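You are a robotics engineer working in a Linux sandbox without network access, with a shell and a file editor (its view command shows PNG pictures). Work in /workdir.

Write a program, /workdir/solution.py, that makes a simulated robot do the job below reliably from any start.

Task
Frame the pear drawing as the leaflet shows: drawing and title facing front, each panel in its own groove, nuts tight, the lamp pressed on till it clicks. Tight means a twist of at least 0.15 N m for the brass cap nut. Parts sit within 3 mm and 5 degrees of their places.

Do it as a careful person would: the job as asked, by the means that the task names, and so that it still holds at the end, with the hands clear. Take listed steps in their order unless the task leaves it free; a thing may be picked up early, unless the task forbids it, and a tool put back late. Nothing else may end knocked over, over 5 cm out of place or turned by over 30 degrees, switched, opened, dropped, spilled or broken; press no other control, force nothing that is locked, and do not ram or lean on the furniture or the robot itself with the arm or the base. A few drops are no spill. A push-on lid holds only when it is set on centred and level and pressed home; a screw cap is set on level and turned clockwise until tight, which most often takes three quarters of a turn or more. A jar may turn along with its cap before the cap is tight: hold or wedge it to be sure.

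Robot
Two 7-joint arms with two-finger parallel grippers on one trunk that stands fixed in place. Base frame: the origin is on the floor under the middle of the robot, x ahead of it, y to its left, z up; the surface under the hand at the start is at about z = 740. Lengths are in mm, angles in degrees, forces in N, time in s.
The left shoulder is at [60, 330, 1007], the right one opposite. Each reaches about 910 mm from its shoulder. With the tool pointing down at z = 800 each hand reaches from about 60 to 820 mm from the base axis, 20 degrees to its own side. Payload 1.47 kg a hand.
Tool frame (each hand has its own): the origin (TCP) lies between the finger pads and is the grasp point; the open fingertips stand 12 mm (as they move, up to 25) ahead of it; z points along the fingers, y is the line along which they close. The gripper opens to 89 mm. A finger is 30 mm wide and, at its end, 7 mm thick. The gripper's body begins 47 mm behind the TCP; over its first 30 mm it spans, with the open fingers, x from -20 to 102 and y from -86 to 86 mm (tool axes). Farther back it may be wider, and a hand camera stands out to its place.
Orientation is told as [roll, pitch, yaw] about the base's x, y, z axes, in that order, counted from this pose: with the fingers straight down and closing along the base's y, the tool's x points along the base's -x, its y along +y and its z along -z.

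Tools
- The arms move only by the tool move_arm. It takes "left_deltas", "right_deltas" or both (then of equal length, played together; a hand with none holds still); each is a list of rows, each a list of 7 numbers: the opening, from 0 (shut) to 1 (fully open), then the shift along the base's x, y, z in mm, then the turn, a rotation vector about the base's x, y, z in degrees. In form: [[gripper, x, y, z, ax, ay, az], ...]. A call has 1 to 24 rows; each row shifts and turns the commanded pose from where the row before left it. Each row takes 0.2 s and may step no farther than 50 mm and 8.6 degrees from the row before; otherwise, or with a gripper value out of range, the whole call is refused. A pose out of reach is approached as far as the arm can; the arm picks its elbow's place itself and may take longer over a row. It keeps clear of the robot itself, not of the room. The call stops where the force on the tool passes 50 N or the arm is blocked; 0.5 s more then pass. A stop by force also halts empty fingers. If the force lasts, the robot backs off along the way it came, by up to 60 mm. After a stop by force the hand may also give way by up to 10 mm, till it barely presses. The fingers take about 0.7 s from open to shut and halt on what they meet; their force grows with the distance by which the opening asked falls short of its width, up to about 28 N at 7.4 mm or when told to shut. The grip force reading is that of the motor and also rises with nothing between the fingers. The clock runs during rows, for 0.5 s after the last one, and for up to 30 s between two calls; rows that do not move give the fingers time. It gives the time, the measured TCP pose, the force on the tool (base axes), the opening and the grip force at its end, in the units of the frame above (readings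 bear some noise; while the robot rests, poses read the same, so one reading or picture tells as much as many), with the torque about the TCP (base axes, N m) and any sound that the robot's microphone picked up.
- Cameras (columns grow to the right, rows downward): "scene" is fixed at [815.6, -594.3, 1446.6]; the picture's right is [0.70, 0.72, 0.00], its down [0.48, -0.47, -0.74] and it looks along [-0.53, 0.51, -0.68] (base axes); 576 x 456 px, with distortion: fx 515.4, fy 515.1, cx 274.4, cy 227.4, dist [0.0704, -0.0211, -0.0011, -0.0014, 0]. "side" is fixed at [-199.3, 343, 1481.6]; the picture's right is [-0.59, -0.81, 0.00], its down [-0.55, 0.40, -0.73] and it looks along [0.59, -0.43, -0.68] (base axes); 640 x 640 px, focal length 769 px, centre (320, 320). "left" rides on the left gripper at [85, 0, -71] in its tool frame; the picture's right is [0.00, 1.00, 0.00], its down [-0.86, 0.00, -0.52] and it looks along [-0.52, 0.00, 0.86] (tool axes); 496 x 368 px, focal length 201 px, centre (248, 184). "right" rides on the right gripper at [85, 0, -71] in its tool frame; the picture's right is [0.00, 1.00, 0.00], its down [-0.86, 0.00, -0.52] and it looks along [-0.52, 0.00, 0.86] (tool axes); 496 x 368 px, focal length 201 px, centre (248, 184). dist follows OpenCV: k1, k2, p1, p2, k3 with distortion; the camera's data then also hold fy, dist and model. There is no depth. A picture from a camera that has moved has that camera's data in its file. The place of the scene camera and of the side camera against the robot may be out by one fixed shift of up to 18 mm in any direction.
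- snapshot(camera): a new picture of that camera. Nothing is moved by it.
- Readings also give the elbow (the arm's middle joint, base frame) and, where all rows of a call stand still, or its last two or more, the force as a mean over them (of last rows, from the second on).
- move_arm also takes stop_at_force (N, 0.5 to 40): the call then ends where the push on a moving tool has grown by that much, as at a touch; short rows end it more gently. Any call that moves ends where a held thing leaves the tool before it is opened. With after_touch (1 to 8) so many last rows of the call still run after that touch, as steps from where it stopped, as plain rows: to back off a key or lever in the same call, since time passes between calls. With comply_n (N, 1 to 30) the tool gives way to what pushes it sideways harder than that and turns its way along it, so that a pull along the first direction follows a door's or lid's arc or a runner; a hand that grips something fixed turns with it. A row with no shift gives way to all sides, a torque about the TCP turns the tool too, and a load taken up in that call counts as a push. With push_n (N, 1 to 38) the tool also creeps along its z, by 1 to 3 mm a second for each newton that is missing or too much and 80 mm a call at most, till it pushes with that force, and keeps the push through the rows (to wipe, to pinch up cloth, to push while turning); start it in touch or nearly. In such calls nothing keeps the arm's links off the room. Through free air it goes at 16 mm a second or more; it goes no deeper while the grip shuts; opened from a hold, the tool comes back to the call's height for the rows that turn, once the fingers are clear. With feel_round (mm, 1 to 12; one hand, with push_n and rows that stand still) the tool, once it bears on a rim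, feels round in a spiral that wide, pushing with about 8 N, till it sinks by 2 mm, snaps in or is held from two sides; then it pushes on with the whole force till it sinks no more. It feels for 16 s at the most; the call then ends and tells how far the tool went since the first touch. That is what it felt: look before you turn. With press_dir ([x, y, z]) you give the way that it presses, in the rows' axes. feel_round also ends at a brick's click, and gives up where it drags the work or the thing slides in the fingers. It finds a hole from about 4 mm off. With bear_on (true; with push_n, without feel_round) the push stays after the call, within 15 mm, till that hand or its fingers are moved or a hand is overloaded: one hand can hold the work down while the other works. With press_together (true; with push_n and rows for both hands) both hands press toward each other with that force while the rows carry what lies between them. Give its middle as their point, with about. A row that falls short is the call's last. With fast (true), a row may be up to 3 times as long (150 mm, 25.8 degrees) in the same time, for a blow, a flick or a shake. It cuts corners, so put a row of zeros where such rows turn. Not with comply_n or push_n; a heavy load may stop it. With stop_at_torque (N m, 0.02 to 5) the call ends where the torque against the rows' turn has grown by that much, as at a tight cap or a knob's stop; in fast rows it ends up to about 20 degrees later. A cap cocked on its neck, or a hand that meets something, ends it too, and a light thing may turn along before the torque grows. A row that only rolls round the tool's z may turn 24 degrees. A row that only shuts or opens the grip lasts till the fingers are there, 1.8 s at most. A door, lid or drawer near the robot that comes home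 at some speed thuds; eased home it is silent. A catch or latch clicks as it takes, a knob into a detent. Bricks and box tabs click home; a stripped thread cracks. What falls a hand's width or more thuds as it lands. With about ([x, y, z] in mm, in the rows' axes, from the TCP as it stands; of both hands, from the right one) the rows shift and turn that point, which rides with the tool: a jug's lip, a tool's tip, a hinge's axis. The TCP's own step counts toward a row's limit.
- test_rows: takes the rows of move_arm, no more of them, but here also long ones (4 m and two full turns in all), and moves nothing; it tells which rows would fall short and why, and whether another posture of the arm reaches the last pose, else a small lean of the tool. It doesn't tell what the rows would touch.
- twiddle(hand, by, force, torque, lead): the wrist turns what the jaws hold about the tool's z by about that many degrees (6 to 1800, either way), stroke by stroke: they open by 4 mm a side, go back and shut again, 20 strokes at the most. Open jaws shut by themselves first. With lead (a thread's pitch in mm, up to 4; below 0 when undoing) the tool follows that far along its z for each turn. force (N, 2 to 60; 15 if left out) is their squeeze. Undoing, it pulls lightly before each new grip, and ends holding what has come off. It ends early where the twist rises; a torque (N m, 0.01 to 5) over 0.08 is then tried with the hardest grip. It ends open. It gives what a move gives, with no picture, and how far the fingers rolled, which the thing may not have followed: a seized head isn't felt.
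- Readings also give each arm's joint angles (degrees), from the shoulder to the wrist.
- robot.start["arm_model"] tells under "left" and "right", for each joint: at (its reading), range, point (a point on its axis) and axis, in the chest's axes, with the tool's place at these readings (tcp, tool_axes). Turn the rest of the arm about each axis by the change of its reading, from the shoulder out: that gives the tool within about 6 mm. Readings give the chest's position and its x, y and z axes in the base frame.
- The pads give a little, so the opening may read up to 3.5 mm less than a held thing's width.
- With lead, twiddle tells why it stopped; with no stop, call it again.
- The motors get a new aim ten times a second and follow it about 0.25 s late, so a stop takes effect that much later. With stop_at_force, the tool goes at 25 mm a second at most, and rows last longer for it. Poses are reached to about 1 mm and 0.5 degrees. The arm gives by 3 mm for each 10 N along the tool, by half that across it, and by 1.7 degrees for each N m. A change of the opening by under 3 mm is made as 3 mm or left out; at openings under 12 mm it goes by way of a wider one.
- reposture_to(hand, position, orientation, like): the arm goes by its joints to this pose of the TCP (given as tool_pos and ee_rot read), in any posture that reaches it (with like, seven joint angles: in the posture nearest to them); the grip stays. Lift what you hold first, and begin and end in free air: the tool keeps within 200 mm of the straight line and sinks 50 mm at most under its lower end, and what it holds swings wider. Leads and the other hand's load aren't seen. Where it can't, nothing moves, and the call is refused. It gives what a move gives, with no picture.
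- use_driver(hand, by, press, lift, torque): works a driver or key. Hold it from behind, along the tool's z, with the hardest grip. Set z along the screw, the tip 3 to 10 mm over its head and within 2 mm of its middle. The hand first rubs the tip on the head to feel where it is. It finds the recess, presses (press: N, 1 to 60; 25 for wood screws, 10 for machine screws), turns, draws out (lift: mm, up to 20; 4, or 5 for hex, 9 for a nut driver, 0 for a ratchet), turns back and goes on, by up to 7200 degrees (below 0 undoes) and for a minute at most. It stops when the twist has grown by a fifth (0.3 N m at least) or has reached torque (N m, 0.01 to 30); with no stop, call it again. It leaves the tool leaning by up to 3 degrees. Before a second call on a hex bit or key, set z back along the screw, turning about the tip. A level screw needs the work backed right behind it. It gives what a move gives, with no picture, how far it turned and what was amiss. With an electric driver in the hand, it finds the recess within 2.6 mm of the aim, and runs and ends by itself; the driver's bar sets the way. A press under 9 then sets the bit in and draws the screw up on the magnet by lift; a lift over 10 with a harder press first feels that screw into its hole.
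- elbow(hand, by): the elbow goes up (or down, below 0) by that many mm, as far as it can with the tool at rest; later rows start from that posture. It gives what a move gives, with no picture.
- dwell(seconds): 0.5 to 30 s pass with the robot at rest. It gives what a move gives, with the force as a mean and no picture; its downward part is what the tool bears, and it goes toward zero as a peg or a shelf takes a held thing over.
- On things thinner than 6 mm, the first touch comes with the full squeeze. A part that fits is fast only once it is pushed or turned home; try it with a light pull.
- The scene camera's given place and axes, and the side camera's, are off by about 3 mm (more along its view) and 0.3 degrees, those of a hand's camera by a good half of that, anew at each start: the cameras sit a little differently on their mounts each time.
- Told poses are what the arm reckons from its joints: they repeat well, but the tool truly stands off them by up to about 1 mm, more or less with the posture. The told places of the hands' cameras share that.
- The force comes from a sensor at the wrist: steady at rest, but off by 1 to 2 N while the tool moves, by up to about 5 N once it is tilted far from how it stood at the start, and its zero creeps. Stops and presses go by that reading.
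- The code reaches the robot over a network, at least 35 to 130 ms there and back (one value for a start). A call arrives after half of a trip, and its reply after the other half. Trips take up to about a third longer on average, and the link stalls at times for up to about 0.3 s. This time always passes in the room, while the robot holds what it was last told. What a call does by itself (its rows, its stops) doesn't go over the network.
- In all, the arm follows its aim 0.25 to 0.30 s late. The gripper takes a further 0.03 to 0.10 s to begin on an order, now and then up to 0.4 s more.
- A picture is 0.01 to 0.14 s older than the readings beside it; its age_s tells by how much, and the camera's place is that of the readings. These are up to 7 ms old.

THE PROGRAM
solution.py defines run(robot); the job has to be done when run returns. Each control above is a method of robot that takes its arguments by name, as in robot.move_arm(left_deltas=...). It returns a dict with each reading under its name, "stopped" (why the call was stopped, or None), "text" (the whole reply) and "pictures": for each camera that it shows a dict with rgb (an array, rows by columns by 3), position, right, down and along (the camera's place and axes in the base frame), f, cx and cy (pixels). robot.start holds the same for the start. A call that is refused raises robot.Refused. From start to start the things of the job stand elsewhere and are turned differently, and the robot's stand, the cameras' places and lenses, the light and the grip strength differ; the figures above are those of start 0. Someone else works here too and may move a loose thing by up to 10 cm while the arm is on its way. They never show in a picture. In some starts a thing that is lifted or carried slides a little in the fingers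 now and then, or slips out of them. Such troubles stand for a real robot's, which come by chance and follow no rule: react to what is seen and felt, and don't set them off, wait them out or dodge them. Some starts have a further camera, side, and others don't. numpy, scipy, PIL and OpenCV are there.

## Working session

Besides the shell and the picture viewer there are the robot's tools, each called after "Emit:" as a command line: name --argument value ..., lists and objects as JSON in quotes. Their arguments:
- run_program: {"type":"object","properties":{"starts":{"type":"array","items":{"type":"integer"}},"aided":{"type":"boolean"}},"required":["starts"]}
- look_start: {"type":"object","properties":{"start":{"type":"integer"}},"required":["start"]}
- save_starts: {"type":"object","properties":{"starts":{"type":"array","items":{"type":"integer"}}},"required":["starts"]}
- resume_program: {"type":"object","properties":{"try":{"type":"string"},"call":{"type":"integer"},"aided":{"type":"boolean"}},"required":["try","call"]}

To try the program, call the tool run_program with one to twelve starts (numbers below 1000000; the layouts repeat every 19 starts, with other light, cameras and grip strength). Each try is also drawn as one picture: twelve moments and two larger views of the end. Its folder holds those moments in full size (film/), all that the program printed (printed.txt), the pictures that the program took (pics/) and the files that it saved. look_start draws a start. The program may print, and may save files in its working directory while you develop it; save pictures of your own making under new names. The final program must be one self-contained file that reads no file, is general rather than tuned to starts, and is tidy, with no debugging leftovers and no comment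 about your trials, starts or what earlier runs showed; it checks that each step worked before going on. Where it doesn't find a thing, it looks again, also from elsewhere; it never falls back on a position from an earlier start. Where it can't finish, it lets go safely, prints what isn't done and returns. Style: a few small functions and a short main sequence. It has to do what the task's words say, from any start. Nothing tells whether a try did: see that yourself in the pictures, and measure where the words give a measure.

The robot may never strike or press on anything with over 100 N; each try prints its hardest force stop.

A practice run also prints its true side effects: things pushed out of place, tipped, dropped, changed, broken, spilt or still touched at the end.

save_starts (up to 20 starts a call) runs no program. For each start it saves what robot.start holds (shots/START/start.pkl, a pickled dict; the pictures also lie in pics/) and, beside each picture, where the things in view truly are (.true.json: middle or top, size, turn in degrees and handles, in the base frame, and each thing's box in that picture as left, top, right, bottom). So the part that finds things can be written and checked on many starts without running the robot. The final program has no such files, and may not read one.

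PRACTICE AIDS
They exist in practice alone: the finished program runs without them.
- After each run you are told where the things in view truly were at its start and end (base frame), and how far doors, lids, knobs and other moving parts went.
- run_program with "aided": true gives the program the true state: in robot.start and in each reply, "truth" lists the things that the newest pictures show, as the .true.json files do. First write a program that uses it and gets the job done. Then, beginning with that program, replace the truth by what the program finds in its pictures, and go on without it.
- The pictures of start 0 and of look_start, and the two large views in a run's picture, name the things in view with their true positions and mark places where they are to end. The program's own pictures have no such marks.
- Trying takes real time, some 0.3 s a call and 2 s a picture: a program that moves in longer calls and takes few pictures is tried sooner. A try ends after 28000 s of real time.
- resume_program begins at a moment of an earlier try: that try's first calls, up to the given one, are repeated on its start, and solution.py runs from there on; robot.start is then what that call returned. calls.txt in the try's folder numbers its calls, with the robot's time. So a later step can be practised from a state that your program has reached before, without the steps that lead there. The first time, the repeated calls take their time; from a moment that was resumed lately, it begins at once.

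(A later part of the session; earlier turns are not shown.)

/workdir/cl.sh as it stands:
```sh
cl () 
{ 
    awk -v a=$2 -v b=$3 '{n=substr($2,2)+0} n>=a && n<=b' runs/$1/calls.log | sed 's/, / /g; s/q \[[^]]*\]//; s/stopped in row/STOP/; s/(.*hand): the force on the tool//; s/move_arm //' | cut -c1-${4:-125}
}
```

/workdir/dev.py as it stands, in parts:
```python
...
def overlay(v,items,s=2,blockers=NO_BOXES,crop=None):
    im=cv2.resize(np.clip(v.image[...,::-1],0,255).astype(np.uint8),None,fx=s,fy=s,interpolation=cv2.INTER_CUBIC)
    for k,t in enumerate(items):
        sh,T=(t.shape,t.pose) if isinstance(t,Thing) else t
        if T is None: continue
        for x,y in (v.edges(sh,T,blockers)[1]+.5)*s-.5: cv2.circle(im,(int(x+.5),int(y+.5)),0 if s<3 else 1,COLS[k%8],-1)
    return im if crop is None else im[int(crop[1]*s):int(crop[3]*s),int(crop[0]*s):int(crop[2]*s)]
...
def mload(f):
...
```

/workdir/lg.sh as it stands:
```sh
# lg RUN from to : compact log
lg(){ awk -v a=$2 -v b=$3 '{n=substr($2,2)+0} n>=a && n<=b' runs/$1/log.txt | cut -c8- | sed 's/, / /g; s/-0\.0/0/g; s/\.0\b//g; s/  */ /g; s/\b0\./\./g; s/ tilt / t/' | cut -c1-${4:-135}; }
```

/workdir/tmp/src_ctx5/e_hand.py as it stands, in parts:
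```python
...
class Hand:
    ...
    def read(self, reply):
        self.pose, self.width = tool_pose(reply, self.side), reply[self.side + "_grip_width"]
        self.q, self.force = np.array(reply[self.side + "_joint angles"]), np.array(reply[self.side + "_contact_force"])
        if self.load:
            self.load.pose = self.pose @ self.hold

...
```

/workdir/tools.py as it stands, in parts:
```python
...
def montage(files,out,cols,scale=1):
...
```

```bash
cd /workdir && . ./lg.sh; . ./cl.sh; grep -n -v "meas d\|dip aim" runs/027_start16/log.txt | cut -c1-220 | head -14; cl 027_start16 26 40 130; cl 027_start1 24 31 130; cat > tmp/n3.py <<'E'
exec(open('/workdir/dev.py').read())
ims=[]
for n in (29,41):
    m=mload(f'/workdir/runs/027_start16/m{n}.pk')
    for v in m['views']: ims.append(overlay(v,[(m['part'].shape,m['T'])],1.2))
montage(ims,'/workdir/tmp/m1.png',3)
E
python tmp/n3.py
```

```text
1:    48 #26 survey 10 [400.3, -44.2] [('short rail', [249.0, 26.0, 754.0]), ('post', [145.0, -511.0, 861.0]), ('post', [471.0, -373.0, 766.0]), ('long rail', [234.0, -263.0, 754.0]), ('nut', [371.0, -305.0, 756.0]), ('n
2:    48 #26 PLAN short rail right c17 w40 lean 0/0 tip[0.0, -0.0, 5.0] to short rail [405.0, -44.0, 768.0] (1s, real 73)
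3:    79 #29   seen [-0.0, -0.5, -0.1, 0.0, -0.0, 0.1] support 0.86
32:   144 #104   press short rail 2.9 top [405.2, -44.1, 784.2]
33:   171 #117 >>> Trouble: the short rail doesn't go home
34:   208 #136 survey 8 [399.6, -44.9] [('short rail', [393.0, -110.0, 791.0]), ('post', [464.0, -255.0, 846.0]), ('post', [470.0, -373.0, 766.0]), ('long rail', [233.0, -264.0, 754.0]), ('nut', [369.0, -306.0, 756.0]), 
35:   208 #136 PLAN short rail left c17 w40 lean 25/0 tip[0.0, -0.0, 5.0] to short rail [405.0, -45.0, 768.0] (0s, real 329)
36:   239 #139   seen [-0.9, -0.2, -0.3, -0.3, -0.1, 0.4] support 0.52
39:   259 #155 >>> Trouble: the short rail slipped out of the fingers
40:   301 #175 survey 8 [399.6, -44.0] [('short rail', None), ('post', [465.0, -254.0, 846.0]), ('post', [471.0, -372.0, 766.0]), ('long rail', [233.0, -263.0, 754.0]), ('nut', [389.0, -244.0, 756.0]), ('nut', [371.0, -3
41:   301 #175 >>> Trouble: the short rail is not in sight
42:   361 #194 survey 8 [399.8, -44.2] [('short rail', None), ('post', [465.0, -254.0, 846.0]), ('post', [470.0, -373.0, 766.0]), ('long rail', [233.0, -263.0, 754.0]), ('nut', [370.0, -305.0, 756.0]), ('nut', [389.0, -2
43:   361 #194 >>> Trouble: the short rail is not in sight
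44:   408 #211 survey 8 [400.6, -44.2] [('short rail', None), ('post', [466.0, -254.0, 846.0]), ('post', [471.0, -372.0, 766.0]), ('long rail', [234.0, -263.0, 754.0]), ('nut', [390.0, -244.0, 756.0]), ('nut', [371.0, -3
    76 #27 r 1  [468.9 45.3 1070.2] [-0.1 10.8 -149.9] F [0.0 -0.2 0.2] M [0.02 0.02 0.02] w 52.0   
    79 #28 r 12  [248.7 26.3 835.4] [-0.3 0.0 -80.3] F [0.0 0.0 0.1] M [-0.01 -0.01 0.01] w 52.0   
    81 #30 r 3  [249.8 25.8 799.5] [0.4 -0.1 -79.9] F [-0.2 0.1 0.2] M [-0.01 -0.02 0.0] w 52.0   
    82 #31 r 5 8 [248.0 25.7 774.4] [0.0 0.3 -80.1] F [0.1 -0.1 0.0] M [0.01 0.01 0.02] w 52.0   
    84 #32 r 1  [247.9 25.6 774.1] [0.0 0.2 -80.1] F [0.1 0.0 0.2] M [-0.03 0.01 0.01] w 40.4   
    86 #33 r 7 20 [248.7 26.0 805.0] [-0.3 0.2 -80.1] F [-0.2 -0.1 -0.6] M [0.05 -0.03 0.0] w 40.4   
    87 #34 r 1  [247.3 25.8 818.5] [-0.3 0.1 -80.1] F [-0.1 -0.2 -0.9] M [0.07 0.0 0.01] w 40.4   
    89 #35 r 7  [406.2 -44.7 831.9] [0.1 0.1 -90.2] F [0.0 0.0 -0.8] M [0.05 0.0 0.01] w 40.4   
    94 #37 l 17  [518.8 48.7 893.9] [54.8 8.1 132.4] F [0.5 -0.2 0.8] M [0.1 -0.05 -0.05] w 88.8   
    96 #39 r 2 8 [404.2 -44.6 827.3] [0.1 0.1 -90.2] F [0.2 0.1 -0.6] M [0.03 0.02 0.0] w 40.4   
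    66 #24 r 11  [636.2 -106.5 834.8] [-31.5 11.2 -134.6] F [0.0 0.0 -0.1] M [0.01 0.0 0.0] w 51.9   
    68 #26 r 3  [626.0 -91.1 805.6] [-31.5 11.1 -134.6] F [-0.2 -0.3 -0.1] M [0.05 -0.03 -0.04] w 51.9   
    69 #27 r 5 8 [619.8 -78.5 786.0] [-31.5 11.1 -134.6] F [-0.4 -0.4 -0.1] M [0.05 -0.06 -0.05] w 51.9   
    71 #28 r 1  [619.6 -78.4 786.1] [-31.4 11.1 -134.6] F [-0.1 -0.5 -0.1] M [0.08 -0.04 -0.02] w 40.5   
    73 #29 r 7 20 [619.9 -78.2 815.6] [-31.4 11.1 -134.6] F [-0.2 -0.2 -1.0] M [0.01 -0.02 -0.03] w 40.5   
    74 #30 r 1  [620.0 -79.1 831.6] [-31.4 11.1 -134.6] F [-0.2 -0.5 -0.9] M [0.03 -0.02 -0.04] w 40.5   
    79 #31 r 23  [693.6 -341.9 873.2] [0.0 15.4 -104.9] F [0.0 -0.6 0.1] M [0.08 -0.02 0.0] w 0.0  STOP 21 (right hand): the held 
```

View /workdir/tmp/m1.png

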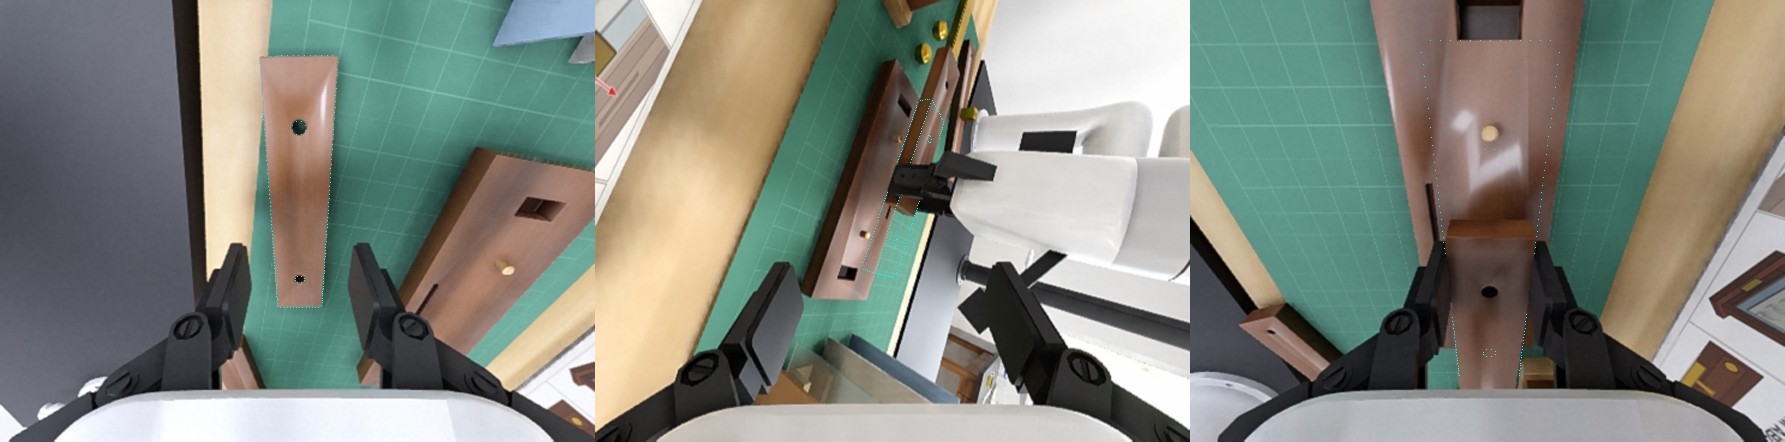

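```bash
cd /workdir && wc -l src/*.py && cat src/h_work.py
```

```text
  221 src/a_geom.py
   90 src/b_kit.py
  308 src/c_vision.py
   97 src/d_arm.py
  184 src/e_hand.py
  152 src/f_scene.py
  183 src/g_plan.py
  238 src/h_work.py
 1473 total


# ---------------------------------------------------------------- measuring a part at its seat

GRIP_PLAY = np.array((3, 0.7, 3, 0.25, 3, 0.25))  # how far a part may be off in the fingers (tool axes)


def foot_doubt(hand, views):
    """How unsure such pictures leave the place of the held part's foot."""
    part, stiffness = hand.load, np.diag(GRIP_PLAY ** -2)
    for view in views:
        points, _, normals = view.edges(part.shape, part.pose, hand.scene.others(part))
        rows = twist_rows(points, view.pull(points, normals), hand.pose)
        stiffness = stiffness + 30 * rows.T @ rows / (len(rows) + 20)
    foot = apply(part.pose, np.array([-Y, Y]) * part.shape.size[1] / 2)
    moves = twist_rows(foot.repeat(3, 0), np.tile(np.diag([1, 1, 0.5]), (2, 1)), hand.pose)
    return np.sqrt(np.trace(moves @ np.linalg.solve(stiffness, moves.T)) / 2)


def watch(hand, path):
    """Brings the other hand's camera to where it best sees the held part, clear of this hand's path; gives its picture."""
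    own, target = hand.snap(), hand.load.pose[:3, 3] + (0.15 * hand.load.shape.size[2] - 15) * Z
    eyes = [apply(pose(target, turn * Z) @ pose(turn=up * Y), -far * X)
            for turn in range(0, 360, 20) for up, far in ((20, 220), (35, 200), (35, 270), (55, 230))]
    costs = []
    for eye in eyes:
        view = copy.copy(own)
        view.told, view.robot_boxes = aimed(eye, target - eye, -Z), hand.body()
        costs.append(600 * foot_doubt(hand, [own, view]))
    return look([hand.other], target, eyes, costs, hand.swept(path))


def measure(plan, views, sigma, frame, guesses):
    """Finds the part, and what it goes into, from some guesses of which the first is likeliest; gives its pose and its seat's."""
    part, shape, scene = plan.part, plan.part.shape, plan.hand.scene
    bases = [thing for thing in scene.fixed() if thing.name in ("plinth", plan.seat.on) and thing is not part]
    blockers = scene.others(part)

    def merit(T):
        moved = norm(apply(T, shape.corners) - apply(guesses[0], shape.corners)).mean()
        return support(shape, T, views, blockers) - 0.08 * ramp(moved, 1, 5)

    fits = [fit([(shape, T, np.where(sigma > 1, sigma, 0.01), frame)], views, blockers, (5, 3, 2), 0.5)[0] for T in guesses]
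    jobs = [(shape, max([guesses[0], *fits], key=merit), np.minimum(sigma, 1.5), frame)]
    jobs += [(base.shape, base.pose, (0.4, 0.4, 0.4, 0.1, 0.1, 3 if base.shape is LAMP_ARM else 0.1), base.pose) for base in bases]
    T, *found = fit(jobs, views, scene.others(part, *bases), (3, 2, 1.5, 1.5), 0.8)
    goals = [F @ inv(base.pose) @ plan.goal for F, base in zip(found, bases) if base.name == plan.seat.on] or [plan.goal]
    return T, pose(np.mean(goals, 0)[:3, 3], goals[0][:3, :3])


def measure_held(plan, cameras):
    """Finds how the part lies in the fingers now, where it can only have slid along the pads; gives the pose of its seat.

    A nut hardly shows between the fingers, and is taken to lie as it was gripped."""
    hand, views = plan.hand, [camera.snap() for camera in cameras]
    shift, turn = gap(pose(), hand.hold @ plan.tool)
    slips = [pose()] + [pose(by * way) for by in (-10, -5, 5, 10) for way in (X, Z)]
    slips += [pose(turn=by * Y) for by in (-16, -10, -6, -3, 3, 6, 10, 16)]
    slips, sigma = [pose(shift * (X + Z), turn * Y) @ slip for slip in slips] + [pose()], GRIP_PLAY
    if plan.part.shape is NUT:
        slips, sigma = [pose()], GRIP_PLAY / 1000
    plan.part.pose, goal = measure(plan, views, sigma, hand.pose, hand.pose @ slips @ inv(plan.tool))
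    hand.hold = inv(hand.pose) @ plan.part.pose
    return goal


def measure_free(plan, cameras):
    """Finds the part after the fingers have let it go; gives the pose of its seat."""
    views, guesses = [camera.snap() for camera in cameras], [raised(plan.goal, height) for height in (0, 3, 6, 10, 15, 20)]
    plan.part.pose, goal = measure(plan, views, np.array((1, 1, 2, 1, 1, 1)), plan.goal, guesses)
    return goal


def standing(part, goal):
    """How high the part stands over its seat, and how far it is astray otherwise."""
    ends = part.shape.middle + np.diag(part.shape.size)[part.shape.size.argmax()] * [[-0.5], [0.5]]
    off = apply(part.pose, ends) - apply(goal, ends)
    return off[:, 2].mean(), norm(off - off[:, 2].mean() * Z).max()


# ---------------------------------------------------------------- picking, seating, pressing, tightening

def pick(plan):
    """Takes the part up from where it lies."""
    hand, part, blockers = plan.hand, plan.part, plan.hand.scene.others(plan.part)
    grasp = part.pose @ plan.tool
    hand.grip(plan.width + PLAY)
    hand.travel(grasp @ pose(-APPROACH * Z), plan.postures[0], [grasp, raised(grasp, lift_for(part))])
    views = [hand.snap()]
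    part.pose = fit_one(part.shape, part.pose, [1.2, 1.2, 0.5] + [0.01 if part.shape is NUT else 0.7] * 3, views, blockers)
    if part.name not in PANELS and support(part.shape, part.pose, views, blockers) < 0.3:
        raise Trouble(f"the {part.name} is no longer where it was")
    grasp = part.pose @ plan.tool
    hand.move([grasp @ pose(-25 * Z)], step=15)
    if hand.move([grasp], step=5, stop_at_force=8)["stopped"]:
        raise Trouble(f"the fingers met something on their way to the {part.name}")
    hand.grip(0)
    if not max(1, plan.width - 4.5) < hand.width < plan.width + 2:
        hand.grip(plan.width + PLAY)
        raise Trouble(f"the fingers missed the {part.name}")
    hand.load, hand.hold, hand.span = part, inv(plan.tool), plan.width
    lifted = raised(hand.pose, lift_for(part))
    if hand.move([raised(hand.pose, 30)], step=5, stop_at_force=20)["stopped"]:
        raise Trouble(f"the {part.name} doesn't come free")
    hand.move([lifted])


def line_up(plan, cameras):
    """Holds the part square and close over its rim; gives the pose of its seat."""
    for _ in range(4):
        goal = measure_held(plan, cameras)
        over = raised(goal, plan.seat.depth + 6)
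        shift, turn = gap(plan.part.pose, over)
        if norm(shift) < 3.5 and norm(turn) < 0.7:
            break
        plan.hand.carry([over], step=5, stop_at_force=8)
    return goal


def dip(plan, aim, height):
    """Shifts the held part over the aim and lowers it slowly to that height, or till it meets something."""
    hand, foot = plan.hand, plan.part.pose[:3, 3]
    heights = np.linspace(plan.seat.depth + 3, height, 12)
    hand.move([pose(aim + h * Z - foot) @ hand.pose for h in heights], step=4, stop_at_force=plan.seat.push)


def insert(plan, cameras):
    """Brings the held part down into its seat; where it meets a rim, it is lifted, lined up anew and tried a little aside."""
    hand, part, seat = plan.hand, plan.part, plan.seat
    entry = max(seat.depth - 10, seat.gap - 3)
    hand.carry([raised(plan.goal, seat.depth + 20)], step=5, stop_at_force=8)
    for attempt in range(16):
        aside = pose(turn=137.5 * attempt * Z)[:3, 0] * 0.6 * np.sqrt(max(0, attempt - 1))
        dip(plan, line_up(plan, cameras)[:3, 3] + aside, entry)
        goal = measure_held(plan, cameras)
        height, astray = standing(part, goal)
        if seat is REST or height < (max(entry, seat.gap) + seat.depth) / 2 and astray < 3.5:
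            if entry > seat.gap - 3:
                hand.move([pose(aside / 2) @ raised(goal, seat.gap - 3) @ inv(hand.hold)], step=4, stop_at_force=10)
            return goal
        lowest = apply(part.pose, part.shape.corners)[:, 2].min()
        hand.move([raised(hand.pose, goal[2, 3] + seat.depth + 6 - lowest)], step=10)
    raise Trouble(f"the {part.name} doesn't go into its seat")


def press(hands, plan, goal, height):
    """Presses the part home from that height with shut fingertips, no harder than it needs."""
    part, top = plan.part, apply(goal, plan.seat.top)
    tools = np.array([pose(top, turn * Z) @ pose(turn=(0, 180 + lean, 0)) @ pose((-15 * np.sign(lean), 0, -fingertip(0)))
                      for turn in range(0, 360, 30) for lean in (0, -15, 15, -30, 30, -45, 45)])
    options = []
    for hand in hands:
        q, free = hand.postures(np.stack([raised(tools, height + 15), raised(tools, 8)], 1), hand_boxes(0), hand.obstacles(part))
        cost = norm(q - hand.q) + 10 * angle(tools[:, :3, 2], -Z) + 5 * (ROOM - free)
        options += [(cost[k], hand, tools[k], q[k]) for k in np.flatnonzero(free > 5)]
    if not options:
        raise Trouble(f"no hand can press the {part.name}")
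    _, hand, tool, q = min(options, key=lambda option: option[0])
    hand.grip(0)
    hand.travel(raised(tool, height + 15), q, [tool])
    for force in (6, 14, 22, 30, 38):
        touched = hand.move([raised(tool, -4 - force / 3)], step=2, stop_at_force=force)["stopped"]
        height = hand.pose[2, 3] - tool[2, 3]
        home = touched and (hand.scene.clicked if part.shape is LAMP else height < 1.5)
        hand.move([raised(tool, max(0, height) + (40 if home or force == 38 else 4))])
        if home:
            return
    raise Trouble(f"the {part.name} doesn't go home")


def tighten(hand):
    """Screws the nut in the fingers down till it is tight."""
    hand.other.park()
    hand.load, rolled = None, 0
    for _ in range(5):
        reply = hand.call("twiddle", hand=hand.side, by=1800, torque=0.25, lead=1)
        rolled += reply["fingers rolled"]
        if reply["stopped"]:
            break
    return "torque" in str(reply["stopped"]) and rolled > 1400


def place(hands, plan):
    """Brings the held part to its seat or rest, lets go, and sees to it that it is home."""
    hand, part, seat = plan.hand, plan.part, plan.seat
    over, down = [raised(plan.goal, height) @ inv(hand.hold) for height in (seat.depth + seat.hover, seat.gap)]
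    away = down @ pose(-APPROACH * Z)
    hand.travel(pose(15 * (part.name in PANELS) * hand.arm.outward * Y) @ over, plan.postures[-1], [down, away])
    hand.other.backdrop = watch(hand, [over, (over + down) / 2, down, away])
    cameras, hand.scene.clicked = hands if hand.other.backdrop else [hand], False
    goal = insert(plan, cameras)
    height = standing(part, goal)[0]
    tight = part.shape is NUT and seat in SEATS and tighten(hand)
    hand.load = None
    hand.grip(plan.width + PLAY)
    hand.move([hand.pose @ pose(-APPROACH * Z)], step=12)
    if seat not in SEATS:
        measure_free(plan, cameras)
        return
    if part.shape is NUT:
        if not tight:
            raise Trouble("the nut doesn't get tight")
    elif seat.gap or height > 1.5 or max(standing(part, measure_free(plan, cameras))) > 1.8:
        press(hands, plan, goal, max(height, standing(part, goal)[0]))
    part.pose, part.seat = plan.goal, seat


def clear_out(hands):
    """Takes the hands out from among the things; what they hold is put down."""
    for hand in hands:
        for _ in range(6):
            if hand.scene.known and separation(hand.pose @ hand.carried()[None], hand.obstacles())[0] < 12:
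                hand.move([raised(hand.pose, 30) if hand.load else hand.pose @ pose(-30 * Z)], step=10)
        if hand.load:
            plan = rest_plan(hands, hand.load, hand)
            if not plan:
                raise Trouble(f"there is no place to put the {hand.load.name} down")
            place(hands, plan)


def run(robot):
    scene = Scene()
    hands = [Hand(robot, side, scene) for side in ("left", "right")]
    hands[0].other, hands[1].other = hands[1], hands[0]
    for _ in range(10):
        try:
            clear_out(hands)
            survey(hands)
            while scene.empty():
                plan = next_plan(hands, scene.empty()[0].name)
                pick(plan)
                place(hands, plan)
            break
        except (Trouble, robot.Refused) as trouble:
            print(f"Trouble: {trouble}")
    for hand in hands:
        hand.park()
    print("Not done: " + ", ".join(seat.name for seat in scene.empty()) if scene.empty() else "The drawing is framed.")
```

```bash
cd /workdir && cat src/a_geom.py src/b_kit.py src/e_hand.py
```

```text
"""Frames the pear drawing: plinth, rail, posts, four panels, top rail, nuts, lamp arm, lamp, title.

Each part is found in the hand cameras' pictures by its known shape, gripped where the hand is free
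both at its start and at its place, measured again in the fingers, and then felt into its seat.
Lengths are in mm, angles in degrees; poses are 4 x 4 matrices in the base frame.
"""
import copy
import functools
import itertools
from dataclasses import dataclass

import cv2
import numpy as np
from scipy.spatial.transform import Rotation


class Trouble(Exception):
    """A step did not go as it should."""


class NoWay(Trouble):
    """A hand has no free way to where it should go."""


# ---------------------------------------------------------------- poses

X, Y, Z = np.eye(3)
inv = np.linalg.inv
RANDOM = np.random.default_rng(0)


def pose(p=(0, 0, 0), turn=(0, 0, 0)):
    """The pose at p, turned by a rotation vector or matrix."""
    T = np.eye(4)
    turn = np.asarray(turn, float)
    T[:3, :3] = turn if turn.ndim == 2 else cv2.Rodrigues(np.radians(turn))[0]
    T[:3, 3] = p
    return T


def aimed(p, z, y):
    """The pose at p with this z axis, and its y axis as near to y as it can be."""
    z = unit(np.asarray(z, float))
    x = unit(np.cross(y, z))
    return pose(p, np.c_[x, np.cross(z, x), z])


def raised(T, by):
    return pose(by * Z) @ T


def apply(T, points):
    points = np.asarray(points, float) @ np.swapaxes(T[..., :3, :3], -1, -2)
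    return points + (T[:3, 3] if T.ndim == 2 else T[..., None, :3, 3])


def gap(A, B):
    """Shift and turn, in the base's axes, that lead from A to B."""
    turn = Rotation.from_matrix(B[..., :3, :3] @ np.swapaxes(A[..., :3, :3], -1, -2))
    return B[..., :3, 3] - A[..., :3, 3], turn.as_rotvec(degrees=True)


def norm(v):
    return np.linalg.norm(v, axis=-1)


def unit(v):
    return v / (norm(v)[..., None] + 1e-9)


def angle(a, b):
    return np.degrees(np.arccos(np.clip((unit(a) * unit(b)).sum(-1), -1, 1)))


# ---------------------------------------------------------------- boxes, as matrices that map the cube [-1, 1]^3

CUBE = np.array(list(itertools.product((-1, 1), repeat=3)), float)
SIDE_PAIRS = np.array(list(itertools.combinations(range(6), 2))).T
NO_BOXES = np.zeros((0, 4, 4))


def span(middle, width):
    return middle - width / 2, middle + width / 2


def box(x, y, z):
    """Each argument is a span, or a width about zero."""
    lo, hi = np.array([span(0, a) if np.isscalar(a) else a for a in (x, y, z)], float).T
    return pose((lo + hi) / 2, np.diag(np.abs(hi - lo) / 2))


def grown(boxes, by):
    boxes = np.array(boxes)
    boxes[..., :3, :3] *= 1 + by / np.linalg.norm(boxes[..., :3, :3], axis=-2, keepdims=True)
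    return boxes


def bounds(boxes, margin):
    spread = np.abs(boxes[..., :3, :3]).sum(-1) + margin
    return boxes[..., :3, 3] - spread, boxes[..., :3, 3] + spread


def separation(sets, boxes, reach=40.0):
    """For each set of boxes (n x m), its distance from the other boxes: below 0 inside, at most reach."""
    (low, high), (begin, end) = bounds(sets, reach), bounds(boxes, 0)
    near = np.flatnonzero(((begin < high.max((0, 1), initial=-1e9)) & (end > low.min((0, 1), initial=1e9))).all(-1))
    n, m, k = np.nonzero(np.all([(begin[near, j] < high[..., j, None]) & (end[near, j] > low[..., j, None]) for j in range(3)], 0))
    a, b = sets[n, m, :3], boxes[near[k], :3]
    sides = np.concatenate([a[..., :3], b[..., :3]], 2)
    axes = unit(np.cross(sides[..., SIDE_PAIRS[0]], sides[..., SIDE_PAIRS[1]], axis=1).transpose(0, 2, 1) + 1e-3)
    gaps = np.abs(axes @ (a - b)[..., 3:])[..., 0] - np.abs(axes @ sides).sum(2)
    least = np.full(len(sets), reach)
    np.minimum.at(least, n, gaps.max(1, initial=-1e9))
    return least


def in_boxes(points, boxes):
    """The points in the coordinates of each box (boxes x 3 x points)."""
    return (inv(boxes) @ np.c_[points, np.ones(len(points))].T)[:, :3]


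def within(points, boxes):
    return (np.abs(in_boxes(points, boxes)) < 1).all(1).any(0)


def first_hit(eye, points, boxes):
    """The share of the way from eye to each point at which a box is met (inf where none is)."""
    local = in_boxes(np.vstack([points, eye]), boxes).astype(np.float32)
    start, ray = local[..., -1:], local[..., :-1] - local[..., -1:]
    ray[ray == 0] = 1e-9
    middle, half = -start / ray, np.abs(1 / ray)
    enter, leave = (middle - half).max(1), (middle + half).min(1)
    return np.where((enter < leave) & (leave > 0), enter, np.inf).min(0, initial=np.inf)


def hidden(points, eye, boxes):
    return first_hit(eye, points, boxes) < 1


def box_edges(b):
    pairs = [(p, q) for p, q in itertools.combinations(CUBE, 2) if np.count_nonzero(p - q) == 1]
    return list(apply(b, pairs))


def rim(x, y, z):
    """The four edges of a level rectangle."""
    return [edge for edge in box_edges(box(x, y, (z - 1, z))) if edge[:, 2].min() > z - 0.5]


def circle(x, y, z, radius, sides=16):
    a = np.linspace(0, 2 * np.pi, sides, endpoint=False)
    return np.c_[x + radius * np.cos(a), y + radius * np.sin(a), np.full(sides, z)]


def loop(points):
    return list(np.stack([points, np.roll(points, 1, 0)], 1))


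def turned(x, y, profile):
    """Points on an upright turned body; the profile lists (radius, z)."""
    return np.vstack([circle(x, y, z, radius, 24) for radius, z in profile])


def dotted(lines, spacing):
    """Points spaced along the lines, and the lines' directions there."""
    lines = np.reshape(lines, (-1, 2, 3))
    along = lines[:, 1] - lines[:, 0]
    counts = np.maximum(1, norm(along) // spacing).astype(int)
    k = np.repeat(np.arange(len(lines)), counts)
    share = (np.arange(len(k)) - np.repeat(np.cumsum(counts) - counts, counts) + 1) / (counts[k] + 1)
    return lines[k, 0] + share[:, None] * along[k], unit(along[k])


class Shape:
    """Boxes, further lines drawn on them, and round bodies; a colour for each box and body."""

    def __init__(self, boxes, lines=(), rounds=(), colours=0, spacing=3.0, clear=False):
        self.rounds, self.spacing, self.clear = rounds, spacing, clear
        self.blocks = np.reshape(boxes, (-1, 4, 4))
        self.boxes = np.array(list(boxes) + [box(*zip(r.min(0), r.max(0))) for r in rounds])
        self.corners = np.vstack([apply(b, CUBE) for b in self.boxes])
        self.middle = self.boxes[0, :3, 3]
        self.dots = dotted([edge for b in boxes for edge in box_edges(b)] + list(lines), spacing)
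        self.colours = np.broadcast_to(colours, len(self.boxes))
        self.size = np.ptp(self.corners, axis=0)
        cores = [b @ np.diag([*np.maximum(0.3, 1 - 3 / norm(b[:3, :3].T)), 1]) for b in self.boxes]
        spots = [dotted(box_edges(b) if k == 0 else apply(b, [CUBE[:4], CUBE[:3:-1]]).swapaxes(0, 1), self.size.max() / 9)[0]
                 for k, b in enumerate(cores)]
        spots[0] = np.vstack([spots[0], apply(cores[0], CUBE)])
        self.beyond = apply(grown(self.boxes[0], 6), np.vstack([CUBE, dotted(box_edges(pose()), 0.6)[0]]))
        self.spots, self.spot_colours = np.vstack(spots), np.repeat(self.colours, [len(s) for s in spots])

    def outline(self, eye):
        """Points on the edges that show from eye, and the edges' directions."""
        lines = []
        for points in self.rounds:
            seen = apply(inv(aimed(eye, points.mean(0) - eye, (0.3, 0.5, 0.7))), points)
            hull = cv2.convexHull((1000 * seen[:, :2] / seen[:, 2:]).astype(np.float32), returnPoints=False)
            lines += loop(points[hull[:, 0]])
        points, along = map(np.vstack, zip(self.dots, dotted(lines, self.spacing)))
        seen = ~hidden(points, eye, grown(self.blocks, -0.15))
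        return points[seen], along[seen]


class Thing:
    """A shape with a name, a pose (None while it isn't known) and the seat that it has been put in."""

    def __init__(self, name, shape, at=None):
        self.name, self.shape, self.pose, self.seat = name, shape, at, None

    @property
    def boxes(self):
        return self.pose @ self.shape.boxes

    @property
    def middle(self):
        return apply(self.pose, self.shape.middle)


def boxes_of(things):
    return np.vstack([NO_BOXES] + [thing.boxes for thing in things if thing.pose is not None])


# ---------------------------------------------------------------- the kit's shapes

WALNUT, BRASS, PAPER, BLUE, BROWN, GREEN = range(6)

# The plinth's frame (middle of its underside, x toward the back) is the frame of the whole board.
DOWELS = [turned(5, y, [(4, 22), (4, 31)]) for y in (-60, 60)]
PLINTH = Shape([box(90, 270, (0, 22))], rim(span(5, 28), span(106, 14), 22) + rim(span(5, 28), span(-106, 14), 22)
               + rim(span(-31, 4), 61, 22), DOWELS, [WALNUT, BRASS, BRASS])
MAT = Shape([box((-185, 115), 800, (-6, 0))], spacing=6)
TABLE = box((-500, 700), 1800, (-100, -6))
WALLS = np.array([box(3000, (-800, -685), (0, 1500)), box((585, 700), 3000, (0, 1500)), box((100, 700), (700, 1200), (0, 250))])
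RACK_SLOTS = (70, 25, -20, -65)
HOLDERS = Shape([box((-76, 81), span(285, 140), (0, 30)), box(span(-140, 20), span(290, 80), (0, 12)),
                 box(span(65, 49), span(-245, 116), (0, 19)), box(span(75, 28), span(-355, 28), (0, 30))])
LEAFLET = Shape([pose((-96, 0, 4), (0, 30, 0)) @ box((0, 2), 420, (0, 296)), box(194, 420, (0, 3))],
                colours=PAPER, spacing=8)

SHORT_RAIL = Shape([box(40, 189, (0, 16))], loop(circle(0, 60, 16, 4.3, 8)) + loop(circle(0, -60, 16, 4.3, 8)))
LONG_RAIL = Shape([box(40, 248, (0, 16)), box(18, 18, (16, 42))],
                  loop(circle(0, 106, 16, 3.2, 8)) + loop(circle(0, -106, 16, 3.2, 8)), colours=[WALNUT, BRASS])
# A post stands on its tenon, with its grooves toward +y.
GROOVES = (11.25, 3.75, -3.75, -11.25)
POST = Shape([box(40, 22, (14, 179)), box(27.4, 13.4, (0, 14))], rounds=[turned(0, 0, [(2.5, 179), (2.5, 206)])],
             colours=[WALNUT, WALNUT, BRASS])
PANEL, PANE = [Shape([box(3, 200, (0, 148))], clear=clear) for clear in (False, True)]
DOME = [(11.8, 12), (8, 17), (3, 19.8)]
NUT = Shape([], rounds=[turned(0, 0, [(10, 0), (11.8, 11)] + DOME), turned(0, 0, DOME)], colours=BRASS, spacing=1.5)
LAMP_ARM = Shape([box((-45, 6), 12, (37, 49)), box(8, 8, (0, 37)), box(span(-39, 6), 6, (49, 57))], colours=BRASS, spacing=1.5)
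LAMP = Shape([box(22, 110, (0, 16))], colours=BRASS, spacing=2)
TITLE = Shape([box(3, 60, (0, 26))], colours=BRASS, spacing=1.5)

PANELS = ("backing board", "pear drawing", "window mount", "clear pane")
PARTS = [("short rail", SHORT_RAIL), ("post", POST), ("post", POST), ("long rail", LONG_RAIL), ("nut", NUT), ("nut", NUT),
         ("lamp arm", LAMP_ARM), ("lamp", LAMP), ("title", TITLE)] + list(zip(PANELS, (PANEL, PANEL, PANEL, PANE)))
HOMES = {"lamp arm": pose((75, -355, 3)), "title": pose((-140, 290, 4))}


@dataclass(eq=False)
class Seat:
    """Where a part goes, in the plinth's frame."""
    name: str
    at: tuple
    depth: float  # how far the part goes in from where it would first meet a rim
    on: str  # what it goes into
    turns: tuple = (0,)  # the turns about z at which it fits
    gap: float = 0  # how far above the seat the fingers let go
    top: tuple = (0, 0, 0)  # where it is pressed, in its own frame
    hover: float = 25  # how far over the rim it is brought
    push: float = 10  # how hard it may meet a rim without turning in the fingers (N)

    def poses(self, plinth):
        return [plinth @ pose(self.at, turn * Z) for turn in self.turns]


# In the leaflet's order.
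SEATS = [Seat("short rail", (5, 0, 22), 10, "plinth", (0, 180), top=(0, 0, 16)),
         *[Seat("post", (5, y, 8), 16, "plinth", (turn,), top=(0, 0, 206)) for y, turn in ((-106.4, 0), (106.4, 180))],
         *[Seat(name, (5 + x, 0, 38), 149, "post", gap=20, top=(0, 0, 148), hover=40, push=5) for name, x in zip(PANELS, GROOVES)],
         Seat("long rail", (5, 0, 187), 27, "post", (0, 180), top=(0, 0, 42)),
         *[Seat("nut", (5, y, 203), 11, "post", tuple(range(0, 360, 30)), gap=6, push=4) for y in (-106, 106)],
         Seat("lamp arm", (5, 0, 203), 26, "long rail", top=(0, 0, 49)),
         Seat("lamp", (-34, 0, 252), 8, "lamp arm", (0, 180), gap=5, top=(0, 0, 16)),
         Seat("title", (-31, 0, 14), 8, "plinth", top=(0, 0, 26), push=4)]


# ---------------------------------------------------------------- the hand's shape (tool frame)

FULL_OPENING = 88.7
CAMERA = aimed((85, 0, -71), (-0.515, 0, 0.857), (-0.857, 0, -0.515))
CAMERA_BOXES = np.array([box((68, 110), 36, (-112, -62)), box((36, 72), 18, (-140, -96))])


def fingertip(width):
    """How far the fingertips stand ahead of the TCP."""
    return np.sqrt(55 ** 2 - (width / 2 - 9) ** 2) - 30


def gripper_boxes(width):
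    w, tip = width / 2, fingertip(width)
    finger = [box(30, (w, w + 7), (tip - 38, tip)), box(18, (w + 7, w + 12), (tip - 38, tip - 7)),
              box(34, (w + 2, w + 23), (tip - 54, tip - 36)), box(30, (w + 5, w + 34), (tip - 68, tip - 52)),
              box(24, (w + 10, w / 2 + 64), (-92, tip - 66))]
    body = [box(54, 104, (-90, -47)), box(76, 104, (-150, -90)), box((-58, -30), 34, (-130, -88))]
    return np.concatenate([finger, np.diag([1, -1, 1, 1]) @ finger, body])


def hand_boxes(width):
    return np.concatenate([gripper_boxes(width), CAMERA_BOXES])


# ---------------------------------------------------------------- hands

ROOM = 25  # the distance that a travelling hand likes to keep
STEADY = 0.35  # a smaller turn only adds to the error


class Hand:
    """One arm with its gripper and camera, and what it holds."""

    def __init__(self, robot, side, scene):
        self.robot, self.side, self.scene = robot, side, scene
        self.arm, self.other = Arm(robot.start, side), None
        self.mount, self.opening, self.backdrop = pose(), FULL_OPENING, None
        self.load = self.hold = self.span = None  # the thing in the fingers, its pose in the tool's frame, its width
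        self.read(robot.start)

    def read(self, reply):
        self.pose, self.width = tool_pose(reply, self.side), reply[self.side + "_grip_width"]
        self.q, self.force = np.array(reply[self.side + "_joint angles"]), np.array(reply[self.side + "_contact_force"])
        if self.load:
            self.load.pose = self.pose @ self.hold

    def call(self, control, **arguments):
        reply = getattr(self.robot, control)(**arguments)
        self.read(reply)
        self.backdrop = None
        self.scene.clicked |= "snap" in str(reply.get("heard"))
        if self.load and self.width < 1:
            name, self.load.pose, self.load = self.load.name, None, None
            raise Trouble(f"the {name} slipped out of the fingers")
        return reply

    def move(self, poses, step=30, **options):
        """Goes through the poses on straight lines; only a touch that was asked for may stop it."""
        rows = []
        for A, B in zip([self.pose] + list(poses), poses):
            shift, turn = gap(A, B)
            turn *= norm(turn) > (STEADY if len(poses) == 1 else 0.01)
            n = int(max(norm(shift) / step, norm(turn) / 8.5)) + 1
            rows += [[self.opening / FULL_OPENING] + np.r_[shift / n, turn / n].round(3).tolist()] * n
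        for k in range(0, len(rows), 24):
            reply = self.call("move_arm", **{self.side + "_deltas": rows[k:k + 24]}, **options)
            if reply["stopped"] and "row's line" in reply["stopped"]:
                break
            if reply["stopped"] or any("out of reach" in key for key in reply):
                raise Trouble(f"the {self.side} hand didn't get through: {reply['stopped'] or 'out of reach'}")
        return reply

    def carry(self, poses, **options):
        """As move, with poses of the thing in the fingers."""
        if norm(gap(self.load.pose, poses[-1])[1]) < STEADY:
            poses = [pose(T[:3, 3], self.load.pose[:3, :3]) for T in poses]
        return self.move(poses @ inv(self.hold), **options)

    def grip(self, opening):
        self.opening = float(np.clip(opening, 0, FULL_OPENING))
        self.call("move_arm", **{self.side + "_deltas": [[self.opening / FULL_OPENING] + [0] * 6]})

    def snap(self):
        picture = self.robot.snapshot(camera=self.side)["pictures"][self.side]
        return View(picture, self, np.vstack([grown(self.pose @ gripper_boxes(self.width), 1.5), self.other.body()]))

    def carried(self):
        """The boxes that move with the tool, in its frame."""
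        return np.vstack([hand_boxes(self.width)] + ([self.hold @ self.load.shape.boxes] if self.load else []))

    def body(self):
        return np.vstack([self.pose @ hand_boxes(self.width), self.arm.boxes(self.q[None])[0], [self.arm.column]])

    def swept(self, path):
        """The room that hand and arm take on a path from here."""
        q = self.arm.track(np.array([path]), self.q)[0][0]
        return np.vstack([*np.array(path)[:, None] @ self.carried(), *self.arm.boxes(q)])

    def obstacles(self, *but):
        return np.vstack([self.scene.boxes(self.load, *but), [self.arm.column, self.other.arm.column, MAST]])

    def clearance(self, q, carried, obstacles, joints=True):
        """For each posture, how free it is of the obstacles (mm) and of the joints' ends (4 for a degree)."""
        flat = q.reshape(-1, 7)
        sets = np.concatenate([self.arm.tools(flat)[:, None] @ carried, self.arm.boxes(flat)[:, 1:]], 1)
        slack = 4 * self.arm.slack(flat) if joints else ROOM
        return np.minimum(separation(sets, obstacles, ROOM), slack).reshape(q.shape[:-1])

    def postures(self, paths, carried, obstacles):
        """For each path (n x m poses): the best posture to begin it in, and the least clearance on the way."""
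        best, starts = np.full(len(paths), -99.0), np.zeros((len(paths), 7))
        for swing in (0, 40, -40):
            k = np.flatnonzero(best < 3)
            if len(k):
                q, miss = self.arm.track(paths[k], self.arm.postures(paths[k, 0], swing)[0])
                free = np.where(miss < 1, self.clearance(q, carried, obstacles).min(1), -99)
                better = free > best[k]
                best[k[better]], starts[k[better]] = free[better], q[better, 0]
        return starts, best

    def route(self, goal, q_goal, obstacles):
        """Postures to pass on straight joint lines to the goal, or None."""
        ends, carried = np.array([self.pose, goal]), self.carried()
        q_ends = np.array([self.arm.solve(ends[:1], self.q)[0][0], q_goal])
        free_ends = self.clearance(q_ends, carried, obstacles)
        inward = unit((self.arm.shoulder - ends[:, :3, 3]) * (1, 1, 0))
        top = ends[:, 2, 3].max()
        lifts = [(0, 0), (50, 50)] + [top + up - ends[:, 2, 3] for up in (0, 50, 100, 160, 230, 300)]
        vias = [pose(lift[k] * Z + back * inward[k]) @ ends[k] for lift in lifts for back in (0, 110) for k in (0, 1)]
        vias = self.arm.solve(np.array(vias), np.tile(q_ends, (len(vias) // 2, 1)), 8)[0].reshape(-1, 2, 7)
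        at = np.r_[np.linspace(0, 1, 10), np.linspace(1, 2, 24), np.linspace(2, 3, 10)]
        blend, random = np.maximum(0, 1 - np.abs(at[:, None] - range(4))), np.random.default_rng(0)
        for tries_left in range(14, -1, -1):
            routes = np.array([[q_ends[0], *pair, q_ends[1]] for pair in vias])
            q = blend @ routes
            free, tips = self.clearance(q, carried, obstacles), self.arm.tools(q.reshape(-1, 7))[:, :3, 3]
            ramp = (free_ends + 0.25 * norm(tips[:, None] - ends[:, :3, 3])).min(1).reshape(free.shape)
            lack = np.maximum(0, np.minimum(ROOM, ramp) - free)
            k = np.argmin(norm(np.diff(routes, axis=1)).sum(1) + 10 * lack.max(1) + lack.sum(1))
            if lack[k].max() < 6 or not tries_left and free[k].min() > min(6, *free_ends) - 2:
                return routes[k]
            vias = vias[k] + random.normal(size=(24, 2, 7)) * np.linspace(0, 16, 24)[:, None, None]
        return None

    def travel(self, goal, q_goal, then=()):
        """Goes to the goal clear of everything, in a posture like q_goal, from which it can go on through then."""
        onward = self.arm.track(np.array([[goal, *then]]), q_goal)[0][0]
        if not self.other.load and self.clearance(onward, self.carried(), self.other.body(), False).min() < ROOM:
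            self.other.park()
        if not self.go(goal, onward, then) and (self.other.load or not self.other.park() or not self.go(goal, onward, then)):
            raise NoWay(f"the {self.side} hand finds no way")

    def go(self, goal, onward, then=()):
        """Follows a route to the goal, if there is one: by rows where they keep the arm clear, else by its joints."""
        obstacles = np.vstack([self.obstacles(), grown(self.other.body(), 10)])
        route = self.route(goal, onward[0], obstacles)
        if route is None:
            return False
        path = self.rows(route)
        q, miss = self.arm.track(np.array([[*path, *then]]), route[0])
        wanted = min(15, self.clearance(np.r_[route, onward], NO_BOXES, obstacles).min()) - 3
        if miss[0] > 2 or self.clearance(q[0], NO_BOXES, obstacles).min() < wanted:
            for T, q in zip(self.arm.tools(route[1:]), route[1:]):
                if np.abs(q - self.q).max() > 3:
                    turn = Rotation.from_matrix(T[:3, :3] @ np.diag([-1.0, 1, -1])).as_euler("xyz", degrees=True)
                    self.call("reposture_to", hand=self.side, position=T[:3, 3].tolist(), orientation=turn.tolist(), like=q.tolist())
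            path = [goal]
        self.move(path)
        return True

    def rows(self, route):
        """The tool's poses along a route, a row apart."""
        fine = np.vstack([np.linspace(a, b, 60) for a, b in zip(route, route[1:])])
        tools = self.arm.tools(fine)
        shift, turn = gap(tools[:-1], tools[1:])
        clock = np.r_[0, np.cumsum(np.max([norm(shift) / 28, norm(turn) / 8, np.abs(np.diff(fine, axis=0)).max(1) / 9], 0))]
        ticks = np.linspace(0, clock[-1], int(clock[-1]) + 2)[1:]
        return self.arm.tools(np.transpose([np.interp(ticks, clock, joint) for joint in fine.T]))

    def park(self):
        """Goes out of the other hand's way; tells whether it moved."""
        outward = self.arm.outward
        rests = np.array([aimed(self.arm.shoulder + (x, y * outward, 150), -Z, -outward * X) for x, y in ((250, 110), (130, 220))])
        q, free = self.postures(rests[:, None], self.carried(), np.vstack([self.obstacles(), self.other.body()]))
        k = free.argmax()
        return norm(gap(self.pose, rests[k])[0]) > 20 and self.go(rests[k], q[k:k + 1])


def look(hands, target, eyes, costs, avoid=NO_BOXES):
    """A picture of the target from one of the eyes, each of which has its cost; None where no hand gets there."""
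    cameras = [aimed(eye, target - eye, (np.cos(a), np.sin(a), 0.01)) @ pose(turn=(-8, 0, 0))
               for eye in eyes for a in np.radians(np.arange(0, 360, 30))]
    tools, costs = cameras @ inv(CAMERA), np.repeat(costs, 12)
    tools, costs = tools[tools[:, 2, 2] < 0.1], costs[tools[:, 2, 2] < 0.1]
    options = []
    for hand in hands:
        q, free = hand.postures(tools[:, None], hand.carried(), np.vstack([hand.obstacles(), grown(avoid, 15)]))
        cost = costs + norm(q - hand.q) + 2 * np.abs(q[:, 2]) + 8 * (ROOM - free)
        options += [(cost[k], hand, tools[k], q[k]) for k in np.flatnonzero(free > 12)]
    for _, hand, goal, q in sorted(options, key=lambda option: option[0])[:3]:
        try:
            hand.travel(goal, q)
            return hand.snap()
        except NoWay:
            continue
    return None
```

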